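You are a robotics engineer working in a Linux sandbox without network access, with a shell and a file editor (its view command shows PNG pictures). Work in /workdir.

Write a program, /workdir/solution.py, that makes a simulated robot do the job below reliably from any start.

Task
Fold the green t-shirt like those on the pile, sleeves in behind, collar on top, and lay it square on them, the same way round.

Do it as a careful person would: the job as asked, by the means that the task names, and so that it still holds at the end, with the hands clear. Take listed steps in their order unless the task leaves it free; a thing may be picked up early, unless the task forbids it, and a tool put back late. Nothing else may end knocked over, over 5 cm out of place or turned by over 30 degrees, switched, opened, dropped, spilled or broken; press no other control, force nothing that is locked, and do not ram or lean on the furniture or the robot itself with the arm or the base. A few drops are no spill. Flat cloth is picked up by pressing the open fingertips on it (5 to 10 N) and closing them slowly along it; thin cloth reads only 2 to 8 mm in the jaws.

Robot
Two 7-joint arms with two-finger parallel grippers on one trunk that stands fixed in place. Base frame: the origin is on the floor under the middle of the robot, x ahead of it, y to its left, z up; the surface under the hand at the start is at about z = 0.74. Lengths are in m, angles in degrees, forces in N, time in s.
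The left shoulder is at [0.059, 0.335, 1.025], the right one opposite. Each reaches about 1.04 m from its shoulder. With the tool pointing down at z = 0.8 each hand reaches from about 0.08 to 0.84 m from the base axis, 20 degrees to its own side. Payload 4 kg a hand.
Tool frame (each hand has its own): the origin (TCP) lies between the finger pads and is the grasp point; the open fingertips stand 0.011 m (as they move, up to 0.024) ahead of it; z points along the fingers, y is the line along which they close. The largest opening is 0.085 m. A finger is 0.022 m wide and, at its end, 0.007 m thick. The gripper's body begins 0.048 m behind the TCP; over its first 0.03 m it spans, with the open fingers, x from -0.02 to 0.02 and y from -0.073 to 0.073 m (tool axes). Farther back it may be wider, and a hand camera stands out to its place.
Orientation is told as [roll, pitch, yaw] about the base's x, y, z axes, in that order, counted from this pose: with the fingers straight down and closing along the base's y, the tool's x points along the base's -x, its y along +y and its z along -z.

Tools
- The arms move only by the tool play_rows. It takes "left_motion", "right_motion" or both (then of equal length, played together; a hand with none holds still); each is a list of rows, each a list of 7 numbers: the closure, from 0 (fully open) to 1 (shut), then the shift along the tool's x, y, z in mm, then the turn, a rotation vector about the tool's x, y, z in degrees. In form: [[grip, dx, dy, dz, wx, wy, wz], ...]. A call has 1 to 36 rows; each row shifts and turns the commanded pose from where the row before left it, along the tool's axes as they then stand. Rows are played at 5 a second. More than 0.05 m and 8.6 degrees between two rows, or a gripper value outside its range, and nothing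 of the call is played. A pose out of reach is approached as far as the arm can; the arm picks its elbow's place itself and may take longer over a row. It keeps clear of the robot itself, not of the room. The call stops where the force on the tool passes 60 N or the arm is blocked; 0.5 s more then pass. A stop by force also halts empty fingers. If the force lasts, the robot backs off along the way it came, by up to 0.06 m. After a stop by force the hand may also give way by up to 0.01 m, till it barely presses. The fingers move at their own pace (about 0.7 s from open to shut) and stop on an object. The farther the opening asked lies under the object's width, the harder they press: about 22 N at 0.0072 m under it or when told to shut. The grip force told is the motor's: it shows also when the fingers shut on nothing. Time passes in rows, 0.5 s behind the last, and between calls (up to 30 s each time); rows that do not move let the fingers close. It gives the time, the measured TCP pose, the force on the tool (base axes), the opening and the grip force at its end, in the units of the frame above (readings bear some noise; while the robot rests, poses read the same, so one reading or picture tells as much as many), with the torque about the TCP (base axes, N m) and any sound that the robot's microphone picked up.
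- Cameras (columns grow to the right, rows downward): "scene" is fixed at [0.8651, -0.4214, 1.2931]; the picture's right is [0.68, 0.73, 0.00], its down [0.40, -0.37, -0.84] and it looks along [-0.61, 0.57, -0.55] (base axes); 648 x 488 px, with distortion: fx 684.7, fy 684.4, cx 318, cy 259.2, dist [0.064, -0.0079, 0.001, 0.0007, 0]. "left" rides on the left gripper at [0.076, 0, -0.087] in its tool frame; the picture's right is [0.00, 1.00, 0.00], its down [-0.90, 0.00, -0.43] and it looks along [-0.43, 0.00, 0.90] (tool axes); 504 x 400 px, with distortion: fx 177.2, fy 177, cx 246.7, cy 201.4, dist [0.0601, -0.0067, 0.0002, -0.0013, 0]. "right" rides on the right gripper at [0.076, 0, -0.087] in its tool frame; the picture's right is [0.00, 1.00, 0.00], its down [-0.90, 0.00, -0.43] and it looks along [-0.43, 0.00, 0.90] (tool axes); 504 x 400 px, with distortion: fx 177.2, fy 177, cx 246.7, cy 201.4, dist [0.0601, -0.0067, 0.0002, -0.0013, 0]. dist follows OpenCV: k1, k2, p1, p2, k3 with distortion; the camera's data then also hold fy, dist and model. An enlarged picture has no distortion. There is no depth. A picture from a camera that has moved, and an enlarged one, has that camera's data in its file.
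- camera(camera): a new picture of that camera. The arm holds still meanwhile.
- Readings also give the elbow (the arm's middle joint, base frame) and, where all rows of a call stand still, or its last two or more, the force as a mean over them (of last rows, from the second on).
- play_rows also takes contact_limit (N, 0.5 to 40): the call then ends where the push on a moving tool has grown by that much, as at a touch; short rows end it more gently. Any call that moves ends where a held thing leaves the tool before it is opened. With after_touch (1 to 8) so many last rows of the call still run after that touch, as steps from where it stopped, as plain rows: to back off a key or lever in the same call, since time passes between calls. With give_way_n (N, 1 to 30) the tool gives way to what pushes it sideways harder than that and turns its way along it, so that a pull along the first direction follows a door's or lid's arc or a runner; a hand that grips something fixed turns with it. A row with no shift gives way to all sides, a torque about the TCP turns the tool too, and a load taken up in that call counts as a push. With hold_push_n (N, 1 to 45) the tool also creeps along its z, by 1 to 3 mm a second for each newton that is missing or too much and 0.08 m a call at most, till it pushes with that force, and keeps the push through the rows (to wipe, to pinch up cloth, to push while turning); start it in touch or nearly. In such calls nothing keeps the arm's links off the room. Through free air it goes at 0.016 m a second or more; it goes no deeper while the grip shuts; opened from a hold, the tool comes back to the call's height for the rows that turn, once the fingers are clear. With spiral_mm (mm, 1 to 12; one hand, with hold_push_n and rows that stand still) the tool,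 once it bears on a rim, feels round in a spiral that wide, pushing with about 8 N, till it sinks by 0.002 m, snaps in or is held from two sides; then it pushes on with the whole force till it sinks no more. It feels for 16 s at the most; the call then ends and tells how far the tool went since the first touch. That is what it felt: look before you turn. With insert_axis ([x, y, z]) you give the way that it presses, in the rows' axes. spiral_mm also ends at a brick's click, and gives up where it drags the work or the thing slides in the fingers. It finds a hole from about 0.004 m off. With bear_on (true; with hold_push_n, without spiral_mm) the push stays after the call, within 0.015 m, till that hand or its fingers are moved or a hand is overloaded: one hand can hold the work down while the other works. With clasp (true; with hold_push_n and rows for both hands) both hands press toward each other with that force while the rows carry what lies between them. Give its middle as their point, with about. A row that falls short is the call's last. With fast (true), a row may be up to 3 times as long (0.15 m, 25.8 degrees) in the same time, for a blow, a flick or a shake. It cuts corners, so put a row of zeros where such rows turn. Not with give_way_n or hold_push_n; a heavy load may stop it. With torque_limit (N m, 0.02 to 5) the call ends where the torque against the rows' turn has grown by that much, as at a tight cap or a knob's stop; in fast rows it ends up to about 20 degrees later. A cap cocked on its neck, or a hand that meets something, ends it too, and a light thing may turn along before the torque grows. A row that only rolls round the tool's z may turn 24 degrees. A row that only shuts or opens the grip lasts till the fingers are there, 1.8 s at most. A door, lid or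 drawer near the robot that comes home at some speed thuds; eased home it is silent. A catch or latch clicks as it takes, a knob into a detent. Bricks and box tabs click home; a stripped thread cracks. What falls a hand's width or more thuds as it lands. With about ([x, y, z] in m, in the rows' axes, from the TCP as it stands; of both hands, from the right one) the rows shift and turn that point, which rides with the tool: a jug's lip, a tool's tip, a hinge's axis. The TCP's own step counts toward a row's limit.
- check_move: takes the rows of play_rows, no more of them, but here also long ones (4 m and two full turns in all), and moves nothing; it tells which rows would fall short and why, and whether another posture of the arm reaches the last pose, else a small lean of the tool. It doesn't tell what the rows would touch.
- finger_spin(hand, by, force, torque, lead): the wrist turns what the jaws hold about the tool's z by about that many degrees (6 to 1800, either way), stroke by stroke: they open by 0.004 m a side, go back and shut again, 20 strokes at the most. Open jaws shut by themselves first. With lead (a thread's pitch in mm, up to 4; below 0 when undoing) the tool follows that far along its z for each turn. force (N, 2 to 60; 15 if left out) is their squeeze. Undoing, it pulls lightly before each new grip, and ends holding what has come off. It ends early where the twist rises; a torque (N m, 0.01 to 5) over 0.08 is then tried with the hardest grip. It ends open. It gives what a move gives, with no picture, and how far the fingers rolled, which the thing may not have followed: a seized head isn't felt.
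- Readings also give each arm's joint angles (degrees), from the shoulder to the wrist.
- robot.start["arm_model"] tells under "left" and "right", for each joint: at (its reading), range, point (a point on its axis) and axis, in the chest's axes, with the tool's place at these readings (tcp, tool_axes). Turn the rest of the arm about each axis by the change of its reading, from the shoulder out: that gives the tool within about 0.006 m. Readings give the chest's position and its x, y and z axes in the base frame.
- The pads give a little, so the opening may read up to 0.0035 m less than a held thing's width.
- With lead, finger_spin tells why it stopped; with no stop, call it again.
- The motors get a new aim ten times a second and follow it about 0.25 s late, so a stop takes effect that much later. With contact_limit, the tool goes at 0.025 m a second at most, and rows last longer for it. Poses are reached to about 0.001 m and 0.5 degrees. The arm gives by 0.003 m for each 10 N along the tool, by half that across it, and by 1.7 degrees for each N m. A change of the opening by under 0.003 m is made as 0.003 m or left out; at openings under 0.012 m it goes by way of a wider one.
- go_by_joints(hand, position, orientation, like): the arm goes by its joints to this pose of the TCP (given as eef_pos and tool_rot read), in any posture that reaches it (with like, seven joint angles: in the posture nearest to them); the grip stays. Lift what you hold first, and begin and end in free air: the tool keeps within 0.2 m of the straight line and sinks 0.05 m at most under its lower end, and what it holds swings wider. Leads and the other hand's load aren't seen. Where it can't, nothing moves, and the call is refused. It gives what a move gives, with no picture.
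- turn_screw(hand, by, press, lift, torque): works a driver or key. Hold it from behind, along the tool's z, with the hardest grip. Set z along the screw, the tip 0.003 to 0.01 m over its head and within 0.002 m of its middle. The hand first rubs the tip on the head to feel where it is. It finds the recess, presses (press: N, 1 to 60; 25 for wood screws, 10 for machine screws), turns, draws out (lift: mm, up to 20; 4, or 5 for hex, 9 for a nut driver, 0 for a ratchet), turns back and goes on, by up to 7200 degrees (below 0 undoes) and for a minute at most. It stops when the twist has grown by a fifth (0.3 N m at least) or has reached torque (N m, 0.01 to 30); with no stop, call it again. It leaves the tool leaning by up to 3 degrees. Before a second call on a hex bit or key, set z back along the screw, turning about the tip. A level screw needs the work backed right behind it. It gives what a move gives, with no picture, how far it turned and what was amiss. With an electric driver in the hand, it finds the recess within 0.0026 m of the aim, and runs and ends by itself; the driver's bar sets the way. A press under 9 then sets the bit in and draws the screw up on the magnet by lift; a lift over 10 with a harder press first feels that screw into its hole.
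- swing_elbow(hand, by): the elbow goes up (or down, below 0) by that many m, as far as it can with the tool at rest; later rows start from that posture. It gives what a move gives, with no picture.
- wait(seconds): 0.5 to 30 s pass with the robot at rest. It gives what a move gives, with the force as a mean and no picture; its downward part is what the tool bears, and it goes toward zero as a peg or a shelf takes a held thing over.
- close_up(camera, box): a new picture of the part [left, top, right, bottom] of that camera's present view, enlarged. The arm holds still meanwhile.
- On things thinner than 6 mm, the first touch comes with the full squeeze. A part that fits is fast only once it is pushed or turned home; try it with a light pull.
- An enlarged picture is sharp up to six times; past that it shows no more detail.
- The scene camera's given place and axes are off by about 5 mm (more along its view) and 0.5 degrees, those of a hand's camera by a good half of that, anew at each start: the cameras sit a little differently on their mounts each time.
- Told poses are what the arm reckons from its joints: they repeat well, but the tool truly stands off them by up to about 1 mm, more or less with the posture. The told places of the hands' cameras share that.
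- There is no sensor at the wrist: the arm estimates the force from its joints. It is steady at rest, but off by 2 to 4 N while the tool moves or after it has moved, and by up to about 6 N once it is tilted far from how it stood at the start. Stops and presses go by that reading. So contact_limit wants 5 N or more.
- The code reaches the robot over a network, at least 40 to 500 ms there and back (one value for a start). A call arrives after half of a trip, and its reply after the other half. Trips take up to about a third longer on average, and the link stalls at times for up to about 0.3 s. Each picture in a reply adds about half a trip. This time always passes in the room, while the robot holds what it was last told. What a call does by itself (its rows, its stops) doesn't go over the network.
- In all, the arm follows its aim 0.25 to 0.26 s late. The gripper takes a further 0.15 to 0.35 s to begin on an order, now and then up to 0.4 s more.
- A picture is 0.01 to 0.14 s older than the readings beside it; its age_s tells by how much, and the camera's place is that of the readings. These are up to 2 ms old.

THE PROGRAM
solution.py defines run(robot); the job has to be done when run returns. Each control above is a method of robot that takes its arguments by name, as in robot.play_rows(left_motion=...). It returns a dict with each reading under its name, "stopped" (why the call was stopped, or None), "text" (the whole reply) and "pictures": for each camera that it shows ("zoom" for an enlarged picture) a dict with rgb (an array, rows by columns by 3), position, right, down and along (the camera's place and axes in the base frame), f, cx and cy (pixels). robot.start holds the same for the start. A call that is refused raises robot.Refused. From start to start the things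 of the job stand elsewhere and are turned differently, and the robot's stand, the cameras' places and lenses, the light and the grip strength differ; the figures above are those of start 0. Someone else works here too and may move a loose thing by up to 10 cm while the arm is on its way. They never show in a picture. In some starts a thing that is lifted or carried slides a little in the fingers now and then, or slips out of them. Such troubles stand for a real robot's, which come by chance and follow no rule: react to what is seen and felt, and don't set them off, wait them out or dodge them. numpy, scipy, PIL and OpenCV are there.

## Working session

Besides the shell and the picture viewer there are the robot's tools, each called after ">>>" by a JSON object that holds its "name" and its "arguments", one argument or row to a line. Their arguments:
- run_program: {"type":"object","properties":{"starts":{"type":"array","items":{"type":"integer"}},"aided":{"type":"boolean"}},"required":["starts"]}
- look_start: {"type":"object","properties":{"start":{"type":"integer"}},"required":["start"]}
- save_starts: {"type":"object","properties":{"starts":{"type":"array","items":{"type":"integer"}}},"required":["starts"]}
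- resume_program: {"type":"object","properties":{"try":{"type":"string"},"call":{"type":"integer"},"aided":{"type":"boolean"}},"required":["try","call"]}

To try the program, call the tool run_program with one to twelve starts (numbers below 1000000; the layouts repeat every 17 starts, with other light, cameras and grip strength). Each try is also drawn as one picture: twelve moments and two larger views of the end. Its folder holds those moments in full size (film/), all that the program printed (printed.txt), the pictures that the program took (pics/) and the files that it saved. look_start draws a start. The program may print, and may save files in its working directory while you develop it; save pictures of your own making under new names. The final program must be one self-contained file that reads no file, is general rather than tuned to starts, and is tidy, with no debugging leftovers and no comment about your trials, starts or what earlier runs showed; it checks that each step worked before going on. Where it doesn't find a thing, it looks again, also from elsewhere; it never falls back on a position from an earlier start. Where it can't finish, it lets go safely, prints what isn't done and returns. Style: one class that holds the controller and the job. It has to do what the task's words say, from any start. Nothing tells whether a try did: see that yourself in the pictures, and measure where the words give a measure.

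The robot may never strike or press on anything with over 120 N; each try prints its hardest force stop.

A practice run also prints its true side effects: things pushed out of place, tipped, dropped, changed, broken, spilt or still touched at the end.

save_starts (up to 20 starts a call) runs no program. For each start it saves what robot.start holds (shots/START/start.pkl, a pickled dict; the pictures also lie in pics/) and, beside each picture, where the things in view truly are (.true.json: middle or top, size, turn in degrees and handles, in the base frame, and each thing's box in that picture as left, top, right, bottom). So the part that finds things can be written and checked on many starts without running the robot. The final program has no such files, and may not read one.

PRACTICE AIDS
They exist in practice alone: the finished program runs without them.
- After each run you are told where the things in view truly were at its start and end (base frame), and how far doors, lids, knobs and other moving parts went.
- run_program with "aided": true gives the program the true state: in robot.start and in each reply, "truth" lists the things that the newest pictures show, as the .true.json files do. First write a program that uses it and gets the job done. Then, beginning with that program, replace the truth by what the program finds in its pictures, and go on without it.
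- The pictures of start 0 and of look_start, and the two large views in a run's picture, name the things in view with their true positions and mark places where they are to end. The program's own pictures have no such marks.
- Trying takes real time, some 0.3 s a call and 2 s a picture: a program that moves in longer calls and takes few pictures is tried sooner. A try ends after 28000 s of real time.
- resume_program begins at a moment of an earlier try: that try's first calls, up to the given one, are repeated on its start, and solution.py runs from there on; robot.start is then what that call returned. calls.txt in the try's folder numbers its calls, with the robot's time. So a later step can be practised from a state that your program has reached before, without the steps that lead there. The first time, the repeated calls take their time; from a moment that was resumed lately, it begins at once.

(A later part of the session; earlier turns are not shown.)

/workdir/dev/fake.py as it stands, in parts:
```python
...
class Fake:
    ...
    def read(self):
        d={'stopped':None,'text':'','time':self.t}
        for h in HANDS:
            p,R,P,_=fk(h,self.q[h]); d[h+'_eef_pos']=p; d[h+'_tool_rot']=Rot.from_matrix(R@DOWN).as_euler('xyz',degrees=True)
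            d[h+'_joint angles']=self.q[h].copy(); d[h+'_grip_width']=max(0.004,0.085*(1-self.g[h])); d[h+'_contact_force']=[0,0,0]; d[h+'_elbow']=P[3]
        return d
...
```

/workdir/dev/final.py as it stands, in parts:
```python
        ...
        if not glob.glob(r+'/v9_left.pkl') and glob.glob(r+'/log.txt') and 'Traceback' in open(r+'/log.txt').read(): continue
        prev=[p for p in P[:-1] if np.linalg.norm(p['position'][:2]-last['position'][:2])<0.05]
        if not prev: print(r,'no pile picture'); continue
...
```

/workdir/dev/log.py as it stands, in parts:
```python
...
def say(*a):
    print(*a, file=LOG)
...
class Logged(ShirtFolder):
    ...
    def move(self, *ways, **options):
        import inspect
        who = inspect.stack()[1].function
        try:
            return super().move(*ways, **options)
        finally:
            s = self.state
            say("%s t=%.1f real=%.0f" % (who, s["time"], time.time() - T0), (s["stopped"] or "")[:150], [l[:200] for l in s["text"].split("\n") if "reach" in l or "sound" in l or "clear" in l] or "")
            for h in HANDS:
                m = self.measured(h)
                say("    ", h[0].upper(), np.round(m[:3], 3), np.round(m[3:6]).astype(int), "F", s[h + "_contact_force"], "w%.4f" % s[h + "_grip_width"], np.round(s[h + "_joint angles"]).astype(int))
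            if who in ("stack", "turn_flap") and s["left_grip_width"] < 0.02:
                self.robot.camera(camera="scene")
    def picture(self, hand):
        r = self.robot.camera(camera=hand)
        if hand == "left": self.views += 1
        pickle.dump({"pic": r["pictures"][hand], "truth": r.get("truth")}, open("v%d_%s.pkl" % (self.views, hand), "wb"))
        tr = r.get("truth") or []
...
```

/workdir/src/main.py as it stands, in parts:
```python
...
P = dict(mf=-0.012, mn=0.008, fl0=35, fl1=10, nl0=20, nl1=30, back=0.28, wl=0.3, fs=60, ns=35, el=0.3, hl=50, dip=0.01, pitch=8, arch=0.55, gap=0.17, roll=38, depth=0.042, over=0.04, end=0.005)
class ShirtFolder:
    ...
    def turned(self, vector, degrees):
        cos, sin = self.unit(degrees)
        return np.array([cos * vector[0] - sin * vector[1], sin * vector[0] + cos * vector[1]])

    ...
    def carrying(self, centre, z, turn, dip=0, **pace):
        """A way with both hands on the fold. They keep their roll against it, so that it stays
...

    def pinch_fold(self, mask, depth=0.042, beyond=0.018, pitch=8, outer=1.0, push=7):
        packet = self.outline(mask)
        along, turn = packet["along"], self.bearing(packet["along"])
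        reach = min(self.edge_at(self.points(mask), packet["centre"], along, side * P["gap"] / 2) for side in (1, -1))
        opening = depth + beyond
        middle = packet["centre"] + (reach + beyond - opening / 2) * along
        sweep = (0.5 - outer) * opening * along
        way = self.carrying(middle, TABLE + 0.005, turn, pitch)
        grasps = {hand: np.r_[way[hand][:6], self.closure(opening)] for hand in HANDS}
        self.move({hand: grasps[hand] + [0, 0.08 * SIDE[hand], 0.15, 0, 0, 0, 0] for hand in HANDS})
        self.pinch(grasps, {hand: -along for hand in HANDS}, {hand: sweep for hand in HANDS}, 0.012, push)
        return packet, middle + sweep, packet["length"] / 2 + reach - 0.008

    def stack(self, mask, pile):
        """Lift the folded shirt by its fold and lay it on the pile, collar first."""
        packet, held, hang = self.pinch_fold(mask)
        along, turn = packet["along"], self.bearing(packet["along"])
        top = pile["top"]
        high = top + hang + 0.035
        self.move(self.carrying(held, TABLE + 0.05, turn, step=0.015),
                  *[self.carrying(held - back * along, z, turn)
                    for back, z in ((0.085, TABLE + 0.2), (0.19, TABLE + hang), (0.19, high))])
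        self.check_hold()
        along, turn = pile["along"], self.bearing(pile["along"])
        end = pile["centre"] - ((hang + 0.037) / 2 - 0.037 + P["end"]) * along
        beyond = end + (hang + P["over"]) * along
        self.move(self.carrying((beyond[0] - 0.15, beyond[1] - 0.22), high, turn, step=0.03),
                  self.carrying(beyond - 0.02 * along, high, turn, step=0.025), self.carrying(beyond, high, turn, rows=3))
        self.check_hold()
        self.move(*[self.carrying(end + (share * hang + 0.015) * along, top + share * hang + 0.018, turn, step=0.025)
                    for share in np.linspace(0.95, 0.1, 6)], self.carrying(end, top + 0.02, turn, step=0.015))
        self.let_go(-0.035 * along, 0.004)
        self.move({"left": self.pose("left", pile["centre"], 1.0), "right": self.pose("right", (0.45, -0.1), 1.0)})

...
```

```bash
cd /workdir; grep -H EXP runs/022_*/log.txt | sed 's/runs.022_start//;s/.log.txt: *EXP//' | sort -k3,3 -k2,2; for r in runs/022_*; do echo -n "$r "; grep -c "^pinch" $r/log.txt; done | tr '\n' ' '
```

```text
54 n0 v0 w0 8.0 9.0 w 8.0 8.3 gain -5 skew +9 (neck0 +3) pk 330 gap0 79 gap 113 hemz 204 294 hemy 75 -37 gap 113 hemz 204 294 hemy 75 -37
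55 n0 v0 w0 8.4 7.2 w 8.0 7.2 gain -11 skew +12 (neck0 -5) pk 332 gap0 64 gap 118 hemz 292 296 hemy 75 -43 gap 118 hemz 293 296 hemy 75 -43
56 n1 v0 w0 7.7 10.5 w 7.7 7.7 gain -4 skew -7 (neck0 +18) pk 332 gap0 181 gap 191 hemz 280 288 hemy 103 -87
52 n2 v0 w0 7.6 7.1 w 7.6 6.9 gain -2 skew -1 (neck0 +6) pk 342 gap0 169 gap 171 hemz 289 292 hemy 90 -80
57 n2 v0 w0 6.7 10.4 w 6.7 9.9 gain +0 skew +0 (neck0 +3) pk 366 gap0 172 gap 200 hemz 280 233 hemy 80 -119
58 n2 v0 w0 4.4 9.9 w 4.1 9.9 gain +16 skew -21 (neck0 -1) pk 353 gap0 272 gap 176 hemz 290 231 hemy 46 -129
51 n3 v0 w0 7.6 16.7 w 5.9 11.2 gain +34 skew +29 (neck0 -37) pk 371 gap0 318 gap 272 hemz 283 197 hemy 103 -169
53 n3 v0 w0 5.3 8.7 w 5.3 8.5 gain +0 skew -3 (neck0 -42) pk 392 gap0 258 gap 262 hemz 243 189 hemy 139 -122
61 n3 v0 w0 6.6 8.4 w 6.3 8.0 gain +1 skew +18 (neck0 +41) pk 368 gap0 291 gap 247 hemz 285 254 hemy 109 -138
62 n4 v0 w0 10.3 6.0 w 10.0 6.0 gain +2 skew +0 (neck0 +66) pk 370 gap0 287 gap 284 hemz 222 264 hemy 141 -143
59 n0 v1 w0 7.2 7.7 w 6.7 7.2 gain +10 skew -1 (neck0 +16) pk 344 gap0 66 gap 190 hemz 304 287 hemy 79 -111 gap 191 hemz 304 287 hemy 79 -111
60 n0 v1 w0 9.2 8.8 w 8.3 8.0 gain +11 skew -4 (neck0 -1) pk 333 gap0 78 gap 166 hemz 288 292 hemy 84 -81 gap 165 hemz 288 292 hemy 83 -81
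54 n1 v1 w0 8.3 9.0 w 8.0 7.7 gain +18 skew +1 (neck0 +12) pk 326 gap0 123 gap 159 hemz 222 289 hemy 97 -62
55 n1 v1 w0 8.4 7.2 w 7.2 7.2 gain +4 skew +9 (neck0 -4) pk 331 gap0 109 gap 159 hemz 286 303 hemy 92 -67
56 n2 v1 w0 6.8 11.2 w 6.8 7.7 gain +4 skew +5 (neck0 +0) pk 336 gap0 223 gap 190 hemz 285 276 hemy 106 -83
52 n3 v1 w0 6.0 7.1 w 4.8 6.9 gain +5 skew -9 (neck0 -2) pk 343 gap0 190 gap 230 hemz 287 282 hemy 120 -110
57 n3 v1 w0 8.1 6.4 w 7.5 6.4 gain +28 skew +63 (neck0 -10) pk 359 gap0 226 gap 264 hemz 290 236 hemy 115 -149
58 n3 v1 w0 2.0 4.8 w 2.0 4.4 gain +50 skew +95 (neck0 -53) pk 384 gap0 191 gap 176 hemz 297 197 hemy 36 -139
51 n4 v1 w0 2.3 4.9 w 2.0 3.6 gain +49 skew +57 (neck0 -19) pk 396 gap0 300 gap 252 hemz 278 186 hemy 81 -170
53 n4 v1 w0 3.2 9.2 w 3.2 7.1 gain +14 skew -9 (neck0 -63) pk 384 gap0 309 gap 212 hemz 246 180 hemy 87 -124
61 n4 v1 w0 5.9 6.6 w 5.6 6.3 gain +0 skew +7 (neck0 +46) pk 374 gap0 310 gap 271 hemz 286 231 hemy 113 -158
62 n0 v2 w0 7.6 6.7 w 7.6 6.5 gain +7 skew +12 (neck0 +0) pk 332 gap0 59 gap 126 hemz 316 304 hemy 75 -50 gap 125 hemz 316 304 hemy 75 -50
59 n1 v2 w0 6.5 6.0 w 6.5 5.5 gain +4 skew +7 (neck0 +19) pk 358 gap0 184 gap 237 hemz 292 284 hemy 103 -133
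60 n1 v2 w0 7.1 7.7 w 7.1 7.1 gain +8 skew +3 (neck0 -2) pk 348 gap0 186 gap 178 hemz 292 298 hemy 103 -74
54 n2 v2 w0 7.0 7.0 w 6.7 6.7 gain +12 skew +5 (neck0 +1) pk 339 gap0 261 gap 231 hemz 266 286 hemy 152 -79
55 n2 v2 w0 7.2 4.9 w 7.2 4.9 gain +3 skew +14 (neck0 +1) pk 341 gap0 183 gap 194 hemz 286 312 hemy 103 -90
56 n3 v2 w0 3.7 6.8 w 3.7 6.8 gain +18 skew -23 (neck0 -1) pk 344 gap0 291 gap 257 hemz 290 284 hemy 162 -94
52 n4 v2 w0 2.8 4.1 w 2.4 4.1 gain +18 skew -4 (neck0 -18) pk 356 gap0 282 gap 306 hemz 287 289 hemy 173 -133
57 n4 v2 w0 2.3 6.1 w 2.3 5.5 gain +17 skew +89 (neck0 +8) pk 389 gap0 271 gap 275 hemz 309 194 hemy 151 -124
58 n4 v2 w0 2.0 7.1 w 2.0 4.8 gain +116 skew +46 (neck0 +0) pk 402 gap0 179 gap 164 hemz 310 113 hemy 10 -154
51 n0 v3 w0 6.8 6.8 w 3.6 6.5 gain +41 skew -50 (neck0 +17) pk 332 gap0 56 gap 220 hemz 291 280 hemy 165 -55 gap 218 hemz 291 279 hemy 164 -54
53 n0 v3 w0 7.6 7.6 w 7.6 7.6 gain +37 skew +17 (neck0 -8) pk 342 gap0 56 gap 150 hemz 275 240 hemy 79 -71 gap 150 hemz 275 239 hemy 79 -71
61 n0 v3 w0 8.8 5.3 w 8.0 4.6 gain +32 skew +48 (neck0 -12) pk 338 gap0 74 gap 207 hemz 291 274 hemy 78 -128 gap 206 hemz 292 275 hemy 77 -128
62 n1 v3 w0 7.9 3.6 w 6.7 3.6 gain +35 skew +11 (neck0 +5) pk 330 gap0 146 gap 193 hemz 301 290 hemy 90 -103
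59 n2 v3 w0 7.7 8.9 w 7.2 8.4 gain +2 skew -21 (neck0 +23) pk 360 gap0 265 gap 265 hemz 272 264 hemy 116 -149
60 n2 v3 w0 8.3 12.1 w 8.0 10.4 gain -7 skew +2 (neck0 -9) pk 351 gap0 225 gap 184 hemz 271 283 hemy 97 -87
54 n3 v3 w0 7.7 7.0 w 3.5 6.7 gain +39 skew -41 (neck0 +0) pk 344 gap0 274 gap 245 hemz 267 268 hemy 162 -82
55 n3 v3 w0 8.4 6.5 w 8.0 3.4 gain +18 skew +21 (neck0 +15) pk 344 gap0 222 gap 271 hemz 272 300 hemy 119 -151
56 n4 v3 w0 4.7 6.5 w 2.5 5.3 gain +50 skew +58 (neck0 -50) pk 362 gap0 322 gap 273 hemz 266 238 hemy 157 -116
52 n0 v4 w0 9.9 7.6 w 9.2 6.9 gain -20 skew +25 (neck0 +14) pk 335 gap0 95 gap 129 hemz 264 290 hemy 71 -57 gap 129 hemz 264 289 hemy 71 -57
57 n0 v4 w0 7.2 7.5 w 7.2 7.2 gain -1 skew +6 (neck0 +11) pk 343 gap0 46 gap 126 hemz 282 281 hemy 62 -64 gap 126 hemz 281 281 hemy 62 -64
58 n0 v4 w0 6.8 8.8 w 6.8 7.1 gain -4 skew +13 (neck0 -8) pk 330 gap0 124 gap 195 hemz 298 201 hemy 121 -74 gap 195 hemz 298 201 hemy 121 -74
51 n1 v4 w0 2.9 10.4 w 2.9 9.5 gain +19 skew -17 (neck0 -66) pk 338 gap0 240 gap 292 hemz 278 257 hemy 189 -102
53 n1 v4 w0 7.6 12.9 w 7.1 9.9 gain +37 skew -19 (neck0 -9) pk 361 gap0 170 gap 194 hemz 269 218 hemy 85 -109
61 n1 v4 w0 8.0 7.7 w 7.7 6.3 gain +21 skew +11 (neck0 +33) pk 338 gap0 228 gap 227 hemz 277 259 hemy 100 -127
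62 n2 v4 w0 9.6 6.7 w 9.2 6.5 gain -5 skew +15 (neck0 +25) pk 351 gap0 216 gap 240 hemz 269 268 hemy 112 -127
59 n3 v4 w0 7.9 6.7 w 7.9 6.5 gain +4 skew +28 (neck0 +8) pk 357 gap0 294 gap 294 hemz 254 269 hemy 133 -161
60 n3 v4 w0 8.8 10.0 w 8.8 9.5 gain -13 skew +13 (neck0 -12) pk 347 gap0 268 gap 199 hemz 272 267 hemy 114 -84
54 n4 v4 w0 6.1 9.3 w 5.1 8.3 gain -5 skew +17 (neck0 -59) pk 372 gap0 292 gap 257 hemz 241 249 hemy 155 -101
55 n4 v4 w0 10.3 4.9 w 10.3 4.6 gain -9 skew +4 (neck0 +45) pk 356 gap0 312 gap 302 hemz 254 266 hemy 122 -180
56 n0 v5 w0 8.7 8.1 w 7.7 6.5 gain +5 skew +9 (neck0 +12) pk 334 gap0 66 gap 180 hemz 293 307 hemy 95 -85 gap 179 hemz 293 308 hemy 94 -84
52 n1 v5 w0 7.6 7.1 w 7.1 6.9 gain +23 skew -12 (neck0 +26) pk 333 gap0 125 gap 146 hemz 293 310 hemy 72 -74
57 n1 v5 w0 7.5 8.1 w 6.7 7.5 gain +19 skew +10 (neck0 +8) pk 349 gap0 133 gap 150 hemz 300 270 hemy 68 -82
58 n1 v5 w0 4.4 6.5 w 4.4 4.8 gain +47 skew +29 (neck0 -13) pk 340 gap0 216 gap 238 hemz 314 275 hemy 96 -141
51 n2 v5 w0 7.6 5.9 w 4.0 5.2 gain +52 skew +121 (neck0 -91) pk 363 gap0 309 gap 315 hemz 289 261 hemy 188 -126
53 n2 v5 w0 6.9 8.0 w 6.4 7.6 gain +16 skew -17 (neck0 -33) pk 377 gap0 209 gap 227 hemz 275 203 hemy 110 -116
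61 n2 v5 w0 8.8 7.3 w 7.3 6.3 gain +7 skew +1 (neck0 +37) pk 366 gap0 264 gap 245 hemz 293 256 hemy 106 -139
62 n3 v5 w0 8.9 7.9 w 7.9 6.7 gain +23 skew +2 (neck0 +58) pk 371 gap0 265 gap 246 hemz 257 286 hemy 124 -122
59 n4 v5 w0 7.9 4.8 w 7.7 4.3 gain +1 skew +11 (neck0 +30) pk 371 gap0 300 gap 307 hemz 253 274 hemy 141 -166
60 n4 v5 w0 6.5 11.2 w 4.4 9.5 gain +8 skew -15 (neck0 -3) pk 339 gap0 268 gap 188 hemz 284 276 hemy 98 -89
runs/022_start51 25 runs/022_start52 25 runs/022_start53 25 runs/022_start54 25 runs/022_start55 25 runs/022_start56 25 runs/022_start57 31 runs/022_start58 25 runs/022_start59 25 runs/022_start60 25 runs/022_start61 25 runs/022_start62 25 
```

```bash
cd /workdir && python3 - <<'E'
s=open('src/main.py').read()
s=s.replace('def pinch_fold(self, mask, depth=0.042,','def pinch_fold(self, mask, depth=0.032,')
s=s.replace('''end = pile["centre"] - ((hang + 0.037) / 2 - 0.037 + P["end"]) * along''','''end = pile["centre"] - (hang / 2 - 0.019) * along - 0.003 * self.turned(along, 90)''')
s=s.replace('self.carrying(end, top + 0.02, turn, step=0.015))','self.carrying(end, top + 0.023, turn, step=0.015))')
open('src/main.py','w').write(s)
s=open('dev/log.py').read()
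s=s.replace('''                self.robot.camera(camera="scene")
    def picture''','''                self.robot.camera(camera="scene")
                tr = self.robot.camera(camera="left").get("truth") or [] if who == "stack" else []
                for t in (tr["things"] if isinstance(tr, dict) else tr):
                    if t["name"] == "green t-shirt": say("  held own", t["own_corners"], "neck", t["neck"])
    def picture''')
open('dev/log.py','w').write(s)
s=open('dev/final.py').read()
s=s.replace("prev=[p for p in P[:-1] if np.linalg.norm(p['position'][:2]-last['position'][:2])<0.05]","prev=[p for p in P[:-1] if np.linalg.norm(p['position']-last['position'])<0.05]")
open('dev/final.py','w').write(s)
s=open('dev/table.py').read()
s=s.replace("""'w',*w,""","""'hang',*[int(1000*(c[0][1]-c[1][1])) for c in [ast.literal_eval(l.split('own')[1].split('neck')[0].strip()) for l in L if 'held own' in l]],'w',*w,""")
open('dev/table.py','w').write(s)
E
cat src/main.py dev/log.py > solution.py; python3 -c "import ast;ast.parse(open('solution.py').read())"; grep -A8 "^pinch" runs/022_start57/log.txt | grep -B2 -A9 "w0.0000" | head -40 | cut -c1-130
```

```text
     R [ 0.886 -0.285  0.753] [-181   41    0] F [1.1, -1.4, -0.8] w0.0365 [-18  76 -56  67 102  39 -64]
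pinch t=143.3 real=672  
     L [ 0.4   -0.307  0.746] [129  24 -29] F [-1.1, -4.0, 3.3] w0.0000 [  53   57  -22   89  100   23 -102]
     R [ 0.894 -0.27   0.753] [-180   41    0] F [-0.2, -2.9, 8.9] w0.0029 [-16  77 -55  64 101  39 -64]
pinch t=144.3 real=685  
     L [ 0.402 -0.304  0.773] [130  24 -29] F [1.0, -0.7, -2.1] w0.0000 [ 53  54 -23  89  93  24 -94]
     R [ 0.894 -0.269  0.753] [-180   41    0] F [-0.1, -2.6, 8.9] w0.0029 [-16  77 -55  64 101  39 -64]
pinch t=145.5 real=699  
     L [ 0.383 -0.301  0.752] [130  24 -29] F [1.4, -0.2, -0.8] w0.0420 [  55   56  -21   92  102   25 -106]
     R [ 0.894 -0.269  0.753] [-180   41    0] F [-0.2, -2.5, 8.7] w0.0029 [-16  77 -55  64 101  39 -64]
pinch t=147.4 real=723  
     L [ 0.402 -0.295  0.749] [130  24 -29] F [-0.3, -1.3, 5.3] w0.0000 [  53   56  -21   92  106   24 -108]
     R [ 0.894 -0.269  0.753] [-180   41    0] F [-0.1, -2.6, 8.7] w0.0029 [-16  77 -55  64 101  39 -64]
pinch t=148.4 real=734  
     L [ 0.402 -0.292  0.772] [130  24 -29] F [1.5, -0.1, -1.8] w0.0000 [  53   53  -21   92   98   23 -100]
     R [ 0.894 -0.269  0.753] [-180   41    0] F [-0.2, -2.7, 8.8] w0.0029 [-16  77 -55  64 101  39 -64]
pinch t=149.6 real=749  
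     L [ 0.382 -0.289  0.752] [130  24 -28] F [1.1, -0.4, -1.3] w0.0420 [  55   55  -21   94  102   24 -107]
     R [ 0.894 -0.269  0.753] [-180   41    0] F [0.3, -2.3, 8.4] w0.0029 [-16  77 -55  64 101  39 -64]
pinch t=151.5 real=772  
     L [ 0.403 -0.285  0.749] [130  24 -29] F [-1.5, -0.8, 7.5] w0.0023 [  52   56  -22   94  110   24 -111]
     R [ 0.894 -0.269  0.753] [-180   41    0] F [0.3, -2.4, 8.4] w0.0029 [-16  77 -55  64 101  39 -64]
turn_flap t=155.5 real=825  
     L [ 0.404 -0.126  0.755] [230   7  -8] F [0.3, -1.0, -0.3] w0.0023 [  36   50  -29   92   39   37 -134]
```

>>> {"name": "run_program", "arguments": {
  "starts": [63,64,65,66,67,68,69,70,71,75,76,80],
  "aided": true
}}

```text
start 63: the program ran to its end; ended at 111 s after 37 calls; force stops 0; side effects: crew shirt is still touched; picture: runs/023_start63/film.png
truly, at the start (base frame, m): green t-shirt middle [0.556, 0.073, 0.753], its own corners (two of the hem, then the upper outer ends) [[0.743, -0.158, 0.742], [0.757, 0.263, 0.741], [0.44, 0.333, 0.751], [0.438, -0.154, 0.778]], the middle of its top edge [0.42, 0.089, 0.742], 45% lying open; folded green t-shirt middle [0.524, 0.526, 0.769], turned -89.0 degrees; folded green t-shirt middle [0.541, 0.531, 0.749], turned -91.0 degrees; small martini glass middle [0.667, -0.295, 0.796], turned 90.0 degrees; napkin middle [0.478, -0.395, 0.74], its own corners [[0.345, -0.259, 0.741], [0.341, -0.519, 0.742], [0.604, -0.526, 0.741], [0.608, -0.266, 0.741]], 100% lying open; carafe stopper middle [0.66, -0.368, 0.758], turned 90.0 degrees
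truly, at the end (base frame, m): green t-shirt middle [0.643, 0.036, 0.748], its own corners (two of the hem, then the upper outer ends) [[0.888, 0.114, 0.806], [0.904, -0.165, 0.748], [0.45, -0.209, 0.757], [0.455, 0.128, 0.747]], the middle of its top edge [0.341, 0.075, 0.742], 70% lying open; laundry basket middle [0.88, 0.54, 0.777], turned -90.0 degrees; folded green t-shirt middle [0.524, 0.526, 0.769], turned -89.0 degrees; folded green t-shirt middle [0.541, 0.531, 0.749], turned -91.0 degrees
elf.move(*ways)
    ~~~~~~~~~^^^^^^^
  File "solution.py", line 621, in move
    return super().move(*ways, **options)
           ~~~~~~~~~~~~^^^^^^^^^^^^^^^^^^
  File "solution.py", line 152, in move
    raise RuntimeError(self.state["stopped"] or "an arm fell short of its way")
RuntimeError: stopped in row 17 (right hand): the held thing left the tool; the commanded pose is now the measured one

start 64: the program ran to its end; ended at 242 s after 96 calls; force stops 0; side effects: none; picture: runs/023_start64/film.png
truly, at the start (base frame, m): green t-shirt middle [0.404, 0.051, 0.753], its own corners (two of the hem, then the upper outer ends) [[0.599, -0.174, 0.742], [0.599, 0.246, 0.741], [0.279, 0.305, 0.752], [0.294, -0.182, 0.776]], the middle of its top edge [0.267, 0.061, 0.743], 45% lying open; folded green t-shirt middle [0.424, 0.476, 0.769], turned -89.0 degrees; small martini glass middle [0.567, -0.345, 0.796], turned 90.0 degrees; folded green t-shirt middle [0.441, 0.481, 0.749], turned -91.0 degrees
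truly, at the end (base frame, m): green t-shirt middle [0.408, 0.477, 0.795], its own corners (two of the hem, then the upper outer ends) [[0.483, 0.514, 0.786], [0.532, 0.418, 0.785], [0.486, 0.471, 0.785], [0.506, 0.512, 0.803]], the middle of its top edge [0.606, 0.479, 0.781], 28% lying open; folded green t-shirt middle [0.423, 0.476, 0.769], turned -89.0 degrees; folded green t-shirt middle [0.441, 0.481, 0.749], turned -91.0 degrees

start 65: the program ran to its end; ended at 236 s after 92 calls; force stops 0; side effects: none; picture: runs/023_start65/film.png
truly, at the start (base frame, m): green t-shirt middle [0.414, 0.036, 0.753], its own corners (two of the hem, then the upper outer ends) [[0.634, -0.165, 0.742], [0.584, 0.253, 0.741], [0.26, 0.276, 0.75], [0.332, -0.207, 0.778]], the middle of its top edge [0.276, 0.031, 0.742], 45% lying open; folded green t-shirt middle [0.423, 0.526, 0.769], turned -89.0 degrees; folded green t-shirt middle [0.44, 0.531, 0.749], turned -91.0 degrees; small martini glass middle [0.567, -0.295, 0.796], turned 90.0 degrees; carafe stopper middle [0.56, -0.368, 0.758], turned 90.0 degrees; laundry basket middle [0.78, 0.54, 0.777], turned -90.0 degrees; napkin middle [0.379, -0.395, 0.74], its own corners [[0.245, -0.259, 0.741], [0.241, -0.519, 0.742], [0.504, -0.526, 0.741], [0.508, -0.266, 0.741]], 100% lying open; small holder middle [0.56, -0.396, 0.746], turned -90.0 degrees
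truly, at the end (base frame, m): green t-shirt middle [0.409, 0.523, 0.792], its own corners (two of the hem, then the upper outer ends) [[0.53, 0.617, 0.781], [0.565, 0.46, 0.781], [0.47, 0.497, 0.784], [0.493, 0.55, 0.804]], the middle of its top edge [0.591, 0.524, 0.781], 28% lying open; folded green t-shirt middle [0.423, 0.526, 0.769], turned -89.0 degrees; folded green t-shirt middle [0.44, 0.531, 0.749], turned -91.0 degrees

start 66: the program ran to its end; ended at 245 s after 92 calls; force stops 0; side effects: none; picture: runs/023_start66/film.png
truly, at the start (base frame, m): green t-shirt middle [0.453, -0.142, 0.753], its own corners (two of the hem, then the upper outer ends) [[0.653, -0.363, 0.742], [0.644, 0.058, 0.741], [0.324, 0.112, 0.75], [0.348, -0.376, 0.777]], the middle of its top edge [0.317, -0.133, 0.742], 45% lying open; small martini glass middle [0.567, -0.495, 0.796], turned 90.0 degrees; carafe stopper middle [0.56, -0.568, 0.758], turned 90.0 degrees; small holder middle [0.56, -0.596, 0.746], turned -90.0 degrees; atomiser cap middle [0.56, -0.622, 0.764], turned 90.0 degrees; napkin middle [0.379, -0.595, 0.74], its own corners [[0.245, -0.459, 0.741], [0.241, -0.719, 0.742], [0.504, -0.726, 0.741], [0.508, -0.466, 0.741]], 100% lying open; folded green t-shirt middle [0.421, 0.33, 0.769], turned -89.0 degrees; folded green t-shirt middle [0.438, 0.335, 0.749], turned -92.0 degrees; copper cup middle [0.567, -0.696, 0.761], turned 90.0 degrees
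truly, at the end (base frame, m): green t-shirt middle [0.412, 0.325, 0.793], its own corners (two of the hem, then the upper outer ends) [[0.533, 0.418, 0.782], [0.543, 0.242, 0.781], [0.469, 0.296, 0.798], [0.499, 0.338, 0.806]], the middle of its top edge [0.612, 0.334, 0.779], 29% lying open; folded green t-shirt middle [0.421, 0.33, 0.769], turned -89.0 degrees; folded green t-shirt middle [0.438, 0.335, 0.749], turned -92.0 degrees

start 67: the program ran to its end; ended at 248 s after 91 calls; force stops 0; side effects: none; picture: runs/023_start67/film.png
truly, at the start (base frame, m): green t-shirt middle [0.404, 0.101, 0.753], its own corners (two of the hem, then the upper outer ends) [[0.599, -0.124, 0.742], [0.599, 0.296, 0.741], [0.279, 0.355, 0.752], [0.294, -0.132, 0.776]], the middle of its top edge [0.267, 0.112, 0.743], 45% lying open; small martini glass middle [0.567, -0.295, 0.796], turned 90.0 degrees; folded green t-shirt middle [0.415, 0.533, 0.769], turned -89.0 degrees; carafe stopper middle [0.56, -0.368, 0.758], turned 90.0 degrees; folded green t-shirt middle [0.432, 0.538, 0.749], turned -92.0 degrees; small holder middle [0.56, -0.396, 0.746], turned -90.0 degrees; atomiser cap middle [0.56, -0.422, 0.764], turned 90.0 degrees; napkin middle [0.379, -0.395, 0.74], its own corners [[0.245, -0.259, 0.741], [0.241, -0.519, 0.742], [0.504, -0.526, 0.741], [0.508, -0.266, 0.741]], 100% lying open
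truly, at the end (base frame, m): green t-shirt middle [0.403, 0.529, 0.793], its own corners (two of the hem, then the upper outer ends) [[0.536, 0.617, 0.788], [0.545, 0.463, 0.781], [0.475, 0.516, 0.8], [0.455, 0.546, 0.794]], the middle of its top edge [0.587, 0.538, 0.781], 28% lying open; folded green t-shirt middle [0.415, 0.533, 0.769], turned -89.0 degrees; folded green t-shirt middle [0.432, 0.538, 0.749], turned -92.0 degrees

start 68: the program ran to its end; ended at 238 s after 95 calls; force stops 0; side effects: none; picture: runs/023_start68/film.png
truly, at the start (base frame, m): green t-shirt middle [0.545, -0.055, 0.753], its own corners (two of the hem, then the upper outer ends) [[0.748, -0.273, 0.742], [0.734, 0.151, 0.741], [0.41, 0.195, 0.751], [0.444, -0.291, 0.777]], the middle of its top edge [0.408, -0.049, 0.742], 45% lying open; folded green t-shirt middle [0.524, 0.426, 0.769], turned -89.0 degrees; folded green t-shirt middle [0.541, 0.431, 0.749], turned -91.0 degrees; small martini glass middle [0.667, -0.395, 0.796], turned 90.0 degrees; carafe stopper middle [0.66, -0.468, 0.758], turned 90.0 degrees; napkin middle [0.478, -0.495, 0.74], its own corners [[0.345, -0.359, 0.741], [0.341, -0.619, 0.742], [0.604, -0.626, 0.741], [0.608, -0.366, 0.741]], 100% lying open; small holder middle [0.66, -0.496, 0.746], turned -90.0 degrees; atomiser cap middle [0.66, -0.522, 0.764], turned 90.0 degrees
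truly, at the end (base frame, m): green t-shirt middle [0.524, 0.425, 0.791], its own corners (two of the hem, then the upper outer ends) [[0.641, 0.508, 0.789], [0.648, 0.34, 0.79], [0.629, 0.408, 0.801], [0.629, 0.462, 0.795]], the middle of its top edge [0.72, 0.416, 0.76], 31% lying open; folded green t-shirt middle [0.523, 0.426, 0.769], turned -89.0 degrees; folded green t-shirt middle [0.541, 0.431, 0.749], turned -91.0 degrees

start 69: the program ran to its end; ended at 263 s after 92 calls; force stops 0; side effects: none; picture: runs/023_start69/film.png
truly, at the start (base frame, m): green t-shirt middle [0.415, -0.084, 0.753], its own corners (two of the hem, then the upper outer ends) [[0.589, -0.326, 0.742], [0.628, 0.093, 0.741], [0.315, 0.182, 0.75], [0.284, -0.305, 0.777]], the middle of its top edge [0.281, -0.06, 0.742], 45% lying open; small martini glass middle [0.567, -0.445, 0.796], turned 90.0 degrees; folded green t-shirt middle [0.423, 0.376, 0.769], turned -89.0 degrees; carafe stopper middle [0.56, -0.518, 0.758], turned 90.0 degrees; folded green t-shirt middle [0.441, 0.381, 0.749], turned -91.0 degrees; small holder middle [0.56, -0.546, 0.746], turned -90.0 degrees; atomiser cap middle [0.56, -0.572, 0.764], turned 90.0 degrees; napkin middle [0.379, -0.545, 0.74], its own corners [[0.245, -0.409, 0.741], [0.241, -0.669, 0.742], [0.504, -0.676, 0.741], [0.508, -0.416, 0.741]], 100% lying open
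truly, at the end (base frame, m): green t-shirt middle [0.401, 0.37, 0.793], its own corners (two of the hem, then the upper outer ends) [[0.505, 0.43, 0.781], [0.522, 0.274, 0.801], [0.508, 0.324, 0.786], [0.488, 0.369, 0.794]], the middle of its top edge [0.604, 0.398, 0.781], 32% lying open; folded green t-shirt middle [0.423, 0.376, 0.769], turned -89.0 degrees; folded green t-shirt middle [0.441, 0.381, 0.749], turned -91.0 degrees

start 70: the program ran to its end; ended at 242 s after 91 calls; force stops 0; side effects: none; picture: runs/023_start70/film.png
truly, at the start (base frame, m): green t-shirt middle [0.42, -0.125, 0.753], its own corners (two of the hem, then the upper outer ends) [[0.604, -0.359, 0.742], [0.624, 0.061, 0.741], [0.308, 0.136, 0.751], [0.299, -0.351, 0.777]], the middle of its top edge [0.284, -0.107, 0.742], 45% lying open; small martini glass middle [0.567, -0.495, 0.796], turned 90.0 degrees; carafe stopper middle [0.56, -0.568, 0.758], turned 90.0 degrees; small holder middle [0.56, -0.596, 0.746], turned -90.0 degrees; atomiser cap middle [0.56, -0.622, 0.764], turned 90.0 degrees; napkin middle [0.379, -0.595, 0.74], its own corners [[0.245, -0.459, 0.741], [0.241, -0.719, 0.742], [0.504, -0.726, 0.741], [0.508, -0.466, 0.741]], 100% lying open; folded green t-shirt middle [0.409, 0.33, 0.769], turned -88.0 degrees; folded green t-shirt middle [0.425, 0.336, 0.749], turned -90.0 degrees; copper cup middle [0.567, -0.696, 0.761], turned 90.0 degrees
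truly, at the end (base frame, m): green t-shirt middle [0.395, 0.333, 0.792], its own corners (two of the hem, then the upper outer ends) [[0.505, 0.445, 0.793], [0.522, 0.223, 0.795], [0.493, 0.195, 0.798], [0.461, 0.329, 0.801]], the middle of its top edge [0.59, 0.37, 0.781], 31% lying open; folded green t-shirt middle [0.408, 0.33, 0.769], turned -88.0 degrees; folded green t-shirt middle [0.425, 0.336, 0.749], turned -90.0 degrees

start 71: the program ran to its end; ended at 229 s after 93 calls; force stops 0; side effects: none; picture: runs/023_start71/film.png
truly, at the start (base frame, m): green t-shirt middle [0.497, -0.049, 0.753], its own corners (two of the hem, then the upper outer ends) [[0.69, -0.276, 0.742], [0.697, 0.148, 0.741], [0.376, 0.208, 0.75], [0.385, -0.28, 0.777]], the middle of its top edge [0.361, -0.036, 0.742], 45% lying open; small martini glass middle [0.617, -0.395, 0.796], turned 90.0 degrees; folded green t-shirt middle [0.474, 0.426, 0.769], turned -89.0 degrees; folded green t-shirt middle [0.491, 0.431, 0.749], turned -91.0 degrees; carafe stopper middle [0.61, -0.468, 0.758], turned 90.0 degrees; napkin middle [0.428, -0.495, 0.74], its own corners [[0.295, -0.359, 0.741], [0.291, -0.619, 0.742], [0.554, -0.626, 0.741], [0.558, -0.366, 0.741]], 100% lying open; small holder middle [0.61, -0.496, 0.746], turned -90.0 degrees; atomiser cap middle [0.61, -0.522, 0.764], turned 90.0 degrees
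truly, at the end (base frame, m): green t-shirt middle [0.465, 0.432, 0.794], its own corners (two of the hem, then the upper outer ends) [[0.569, 0.52, 0.781], [0.63, 0.355, 0.781], [0.552, 0.428, 0.799], [0.497, 0.444, 0.79]], the middle of its top edge [0.654, 0.438, 0.781], 30% lying open; folded green t-shirt middle [0.473, 0.426, 0.769], turned -89.0 degrees; folded green t-shirt middle [0.491, 0.431, 0.749], turned -91.0 degrees

start 75: the program ran to its end; ended at 261 s after 94 calls; force stops 0; side effects: none; picture: runs/023_start75/film.png
truly, at the start (base frame, m): green t-shirt middle [0.538, -0.135, 0.753], its own corners (two of the hem, then the upper outer ends) [[0.718, -0.372, 0.742], [0.747, 0.051, 0.741], [0.43, 0.129, 0.75], [0.414, -0.359, 0.778]], the middle of its top edge [0.402, -0.115, 0.742], 46% lying open; small martini glass middle [0.667, -0.495, 0.796], turned 90.0 degrees; folded green t-shirt middle [0.523, 0.326, 0.769], turned -89.0 degrees; carafe stopper middle [0.66, -0.568, 0.758], turned 90.0 degrees; folded green t-shirt middle [0.541, 0.331, 0.749], turned -91.0 degrees; napkin middle [0.479, -0.595, 0.74], its own corners [[0.345, -0.459, 0.741], [0.341, -0.719, 0.742], [0.604, -0.726, 0.741], [0.608, -0.466, 0.741]], 100% lying open; small holder middle [0.66, -0.596, 0.746], turned -90.0 degrees; atomiser cap middle [0.66, -0.622, 0.764], turned 90.0 degrees
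truly, at the end (base frame, m): green t-shirt middle [0.541, 0.344, 0.791], its own corners (two of the hem, then the upper outer ends) [[0.649, 0.39, 0.784], [0.533, 0.176, 0.742], [0.657, 0.326, 0.781], [0.68, 0.462, 0.759]], the middle of its top edge [0.714, 0.288, 0.741], 35% lying open; folded green t-shirt middle [0.523, 0.326, 0.769], turned -89.0 degrees; folded green t-shirt middle [0.541, 0.331, 0.749], turned -91.0 degrees

start 76: the program ran to its end; ended at 236 s after 91 calls; force stops 0; side effects: none; picture: runs/023_start76/film.png
truly, at the start (base frame, m): green t-shirt middle [0.42, 0.023, 0.753], its own corners (two of the hem, then the upper outer ends) [[0.624, -0.194, 0.742], [0.606, 0.226, 0.741], [0.285, 0.273, 0.75], [0.32, -0.213, 0.778]], the middle of its top edge [0.283, 0.028, 0.742], 45% lying open; small martini glass middle [0.567, -0.345, 0.796], turned 90.0 degrees; carafe stopper middle [0.56, -0.418, 0.758], turned 90.0 degrees; folded green t-shirt middle [0.415, 0.482, 0.769], turned -89.0 degrees; small holder middle [0.56, -0.446, 0.746], turned -90.0 degrees; atomiser cap middle [0.56, -0.472, 0.764], turned 90.0 degrees; folded green t-shirt middle [0.433, 0.488, 0.749], turned -91.0 degrees; napkin middle [0.378, -0.445, 0.74], its own corners [[0.245, -0.309, 0.741], [0.241, -0.569, 0.742], [0.504, -0.576, 0.741], [0.508, -0.316, 0.741]], 100% lying open
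truly, at the end (base frame, m): green t-shirt middle [0.394, 0.485, 0.791], its own corners (two of the hem, then the upper outer ends) [[0.54, 0.577, 0.781], [0.531, 0.412, 0.781], [0.469, 0.487, 0.797], [0.459, 0.525, 0.793]], the middle of its top edge [0.587, 0.489, 0.781], 31% lying open; folded green t-shirt middle [0.415, 0.482, 0.769], turned -89.0 degrees; folded green t-shirt middle [0.433, 0.488, 0.749], turned -91.0 degrees

start 80: the program ran to its end; ended at 247 s after 95 calls; force stops 0; side effects: none; picture: runs/023_start80/film.png
truly, at the start (base frame, m): green t-shirt middle [0.556, 0.073, 0.753], its own corners (two of the hem, then the upper outer ends) [[0.743, -0.158, 0.742], [0.757, 0.263, 0.741], [0.44, 0.333, 0.751], [0.438, -0.154, 0.778]], the middle of its top edge [0.42, 0.089, 0.742], 45% lying open; small martini glass middle [0.667, -0.295, 0.796], turned 90.0 degrees; folded green t-shirt middle [0.524, 0.526, 0.769], turned -89.0 degrees; folded green t-shirt middle [0.541, 0.531, 0.749], turned -91.0 degrees; carafe stopper middle [0.66, -0.368, 0.758], turned 90.0 degrees; napkin middle [0.478, -0.395, 0.74], its own corners [[0.345, -0.259, 0.741], [0.341, -0.519, 0.742], [0.604, -0.526, 0.741], [0.608, -0.266, 0.741]], 100% lying open; small holder middle [0.66, -0.396, 0.746], turned -90.0 degrees; atomiser cap middle [0.66, -0.422, 0.764], turned 90.0 degrees
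truly, at the end (base frame, m): green t-shirt middle [0.509, 0.518, 0.793], its own corners (two of the hem, then the upper outer ends) [[0.634, 0.618, 0.784], [0.642, 0.433, 0.788], [0.554, 0.511, 0.797], [0.606, 0.564, 0.805]], the middle of its top edge [0.691, 0.502, 0.781], 30% lying open; folded green t-shirt middle [0.523, 0.526, 0.769], turned -89.0 degrees; folded green t-shirt middle [0.541, 0.531, 0.749], turned -91.0 degrees
```

```bash
cd /workdir; python3 dev/final.py 023; python3 dev/table.py 023 | sed 's/  */ /g;s/\[ /[/g'; python3 dev/stages.py 023 v4:0.2:0.96:0.38 v6:0.22:0.97:0.38:0.755; tail -32 runs/023_start63/log.txt | head -16 | cut -c1-200
```

```text
023_start64 L+0 R+6 far+19 near+3 288x379 (281x356)
023_start65 L+12 R+11 far+0 near+0 299x351 (275x350)
023_start66 L+3 R+12 far+25 near-2 295x376 (279x353)
023_start67 L-3 R+9 far+9 near+1 283x363 (277x351)
023_start68 L+12 R+14 far+22 near-5 306x373 (279x355)
023_start69 L+7 R+25 far+20 near+14 308x384 (275x349)
023_start70 L+26 R+18 far+21 near+3 322x376 (276x351)
023_start71 L+16 R+5 far+19 near+0 294x368 (273x348)
023_start75 L+42 R+24 far+38 near+24 345x416 (278x353)
023_start76 L+25 R+10 far+8 near+7 313x369 (278x352)
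023_start80 L+11 R+21 far+5 near+2 311x361 (278x353)
023_start63 failed RuntimeError: stopped in row 17 (right hand): the held thing left the tool; the commanded 
023_start64 pk 0.343x0.260 hemgap 34 hang 79 84 95 w 076 073 | neck [183 0] hem [61 37] [108 -60] corn [-173 133] [-170 -129] [157 -132] [157 131] top 0.825 | 0.371x0.270
023_start65 pk 0.332x0.262 hemgap 70 hang 167 152 157 w 078 081 | neck [168 -5] hem [109 89] [141 -68] corn [-168 129] [-162 -136] [137 -143] [134 122] top 0.822 | 0.352x0.288
023_start66 pk 0.345x0.254 hemgap 16 hang 136 144 175 w 072 080 | neck [191 1] hem [114 86] [120 -90] corn [-162 125] [-170 -132] [176 -118] [155 128] top 0.82 | 0.373x0.282
023_start67 pk 0.333x0.264 hemgap 54 hang 133 141 153 w 070 085 | neck [172 2] hem [122 82] [129 -72] corn [-167 128] [-169 -136] [155 -141] [157 124] top 0.818 | 0.362x0.279
023_start68 pk 0.341x0.266 hemgap 57 hang 146 151 167 w 070 063 | neck [197 -13] hem [119 80] [123 -88] corn [-165 131] [-163 -130] [178 -147] [193 123] top 0.823 | 0.367x0.283
023_start70 pk 0.333x0.283 hemgap 38 hang 195 192 224 w 071 053 | neck [183 34] hem [101 112] [110 -111] corn [-167 144] [-158 -145] [157 -109] [156 141] top 0.822 | 0.366x0.302
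023_start71 pk 0.348x0.281 hemgap 14 hang 151 159 164 w 071 068 | neck [181 9] hem [98 92] [156 -74] corn [-172 129] [-149 -136] [168 -135] [146 152] top 0.828 | 0.363x0.289
023_start75 pk 0.391x0.246 hemgap 169 hang 173 168 214 w 020 047 | neck [190 -41] hem [127 62] [7 -150] corn [-160 111] [-144 -173] [198 -95] [180 185] top 0.835 | 0.416x0.301
023_start76 pk 0.334x0.292 hemgap 62 hang 157 151 164 w 083 075 | neck [172 4] hem [127 93] [115 -72] corn [-179 138] [-168 -145] [154 -129] [132 149] top 0.823 | 0.362x0.295
fold_side t=102.3 real=562  
     L [0.925 0.292 0.807] [179  42  -1] F [-0.3, -2.4, 1.2] w0.0365 [-17  74 -57  57  90  39 -49]
     R [0.45  0.354 0.807] [-131   27   32] F [2.0, -0.2, 1.6] w0.0416 [ 55  56 -18  78  78  21 -79]
pinch t=103.7 real=567  
     L [0.926 0.29  0.754] [179  42  -1] F [-0.2, -0.9, 0.2] w0.0368 [-16  79 -55  57  95  36 -54]
     R [0.454 0.354 0.753] [-131   27   31] F [-0.6, -0.1, 1.0] w0.0416 [ 59  60  -9  78  90  16 -96]
pinch t=106.1 real=597  
     L [0.932 0.275 0.75 ] [180  43   0] F [-1.4, 1.1, 4.6] w0.0032 [-14  79 -54  55  96  36 -56]
     R [0.474 0.345 0.749] [-131   27   32] F [0.8, -3.1, 4.0] w0.0016 [ 58  61  -8  78  93  13 -98]
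turn_flap t=110.1 real=655 stopped in row 17 (right hand): the held thing left the tool; the commanded pose is now the measured one 
     L [0.927 0.111 0.789] [179  42   0] F [-1.3, -0.5, -1.5] w0.0032 [  4  79 -55  44  92  46 -58]
     R [0.469 0.103 0.805] [-222   10   11] F [0.7, -0.4, 1.0] w0.0000 [  30   45  -27   90   32   37 -113]
Traceback (most recent call last):
  File "solution.py", line 665, in run
    k.work()
    ~~~~~~^^
```

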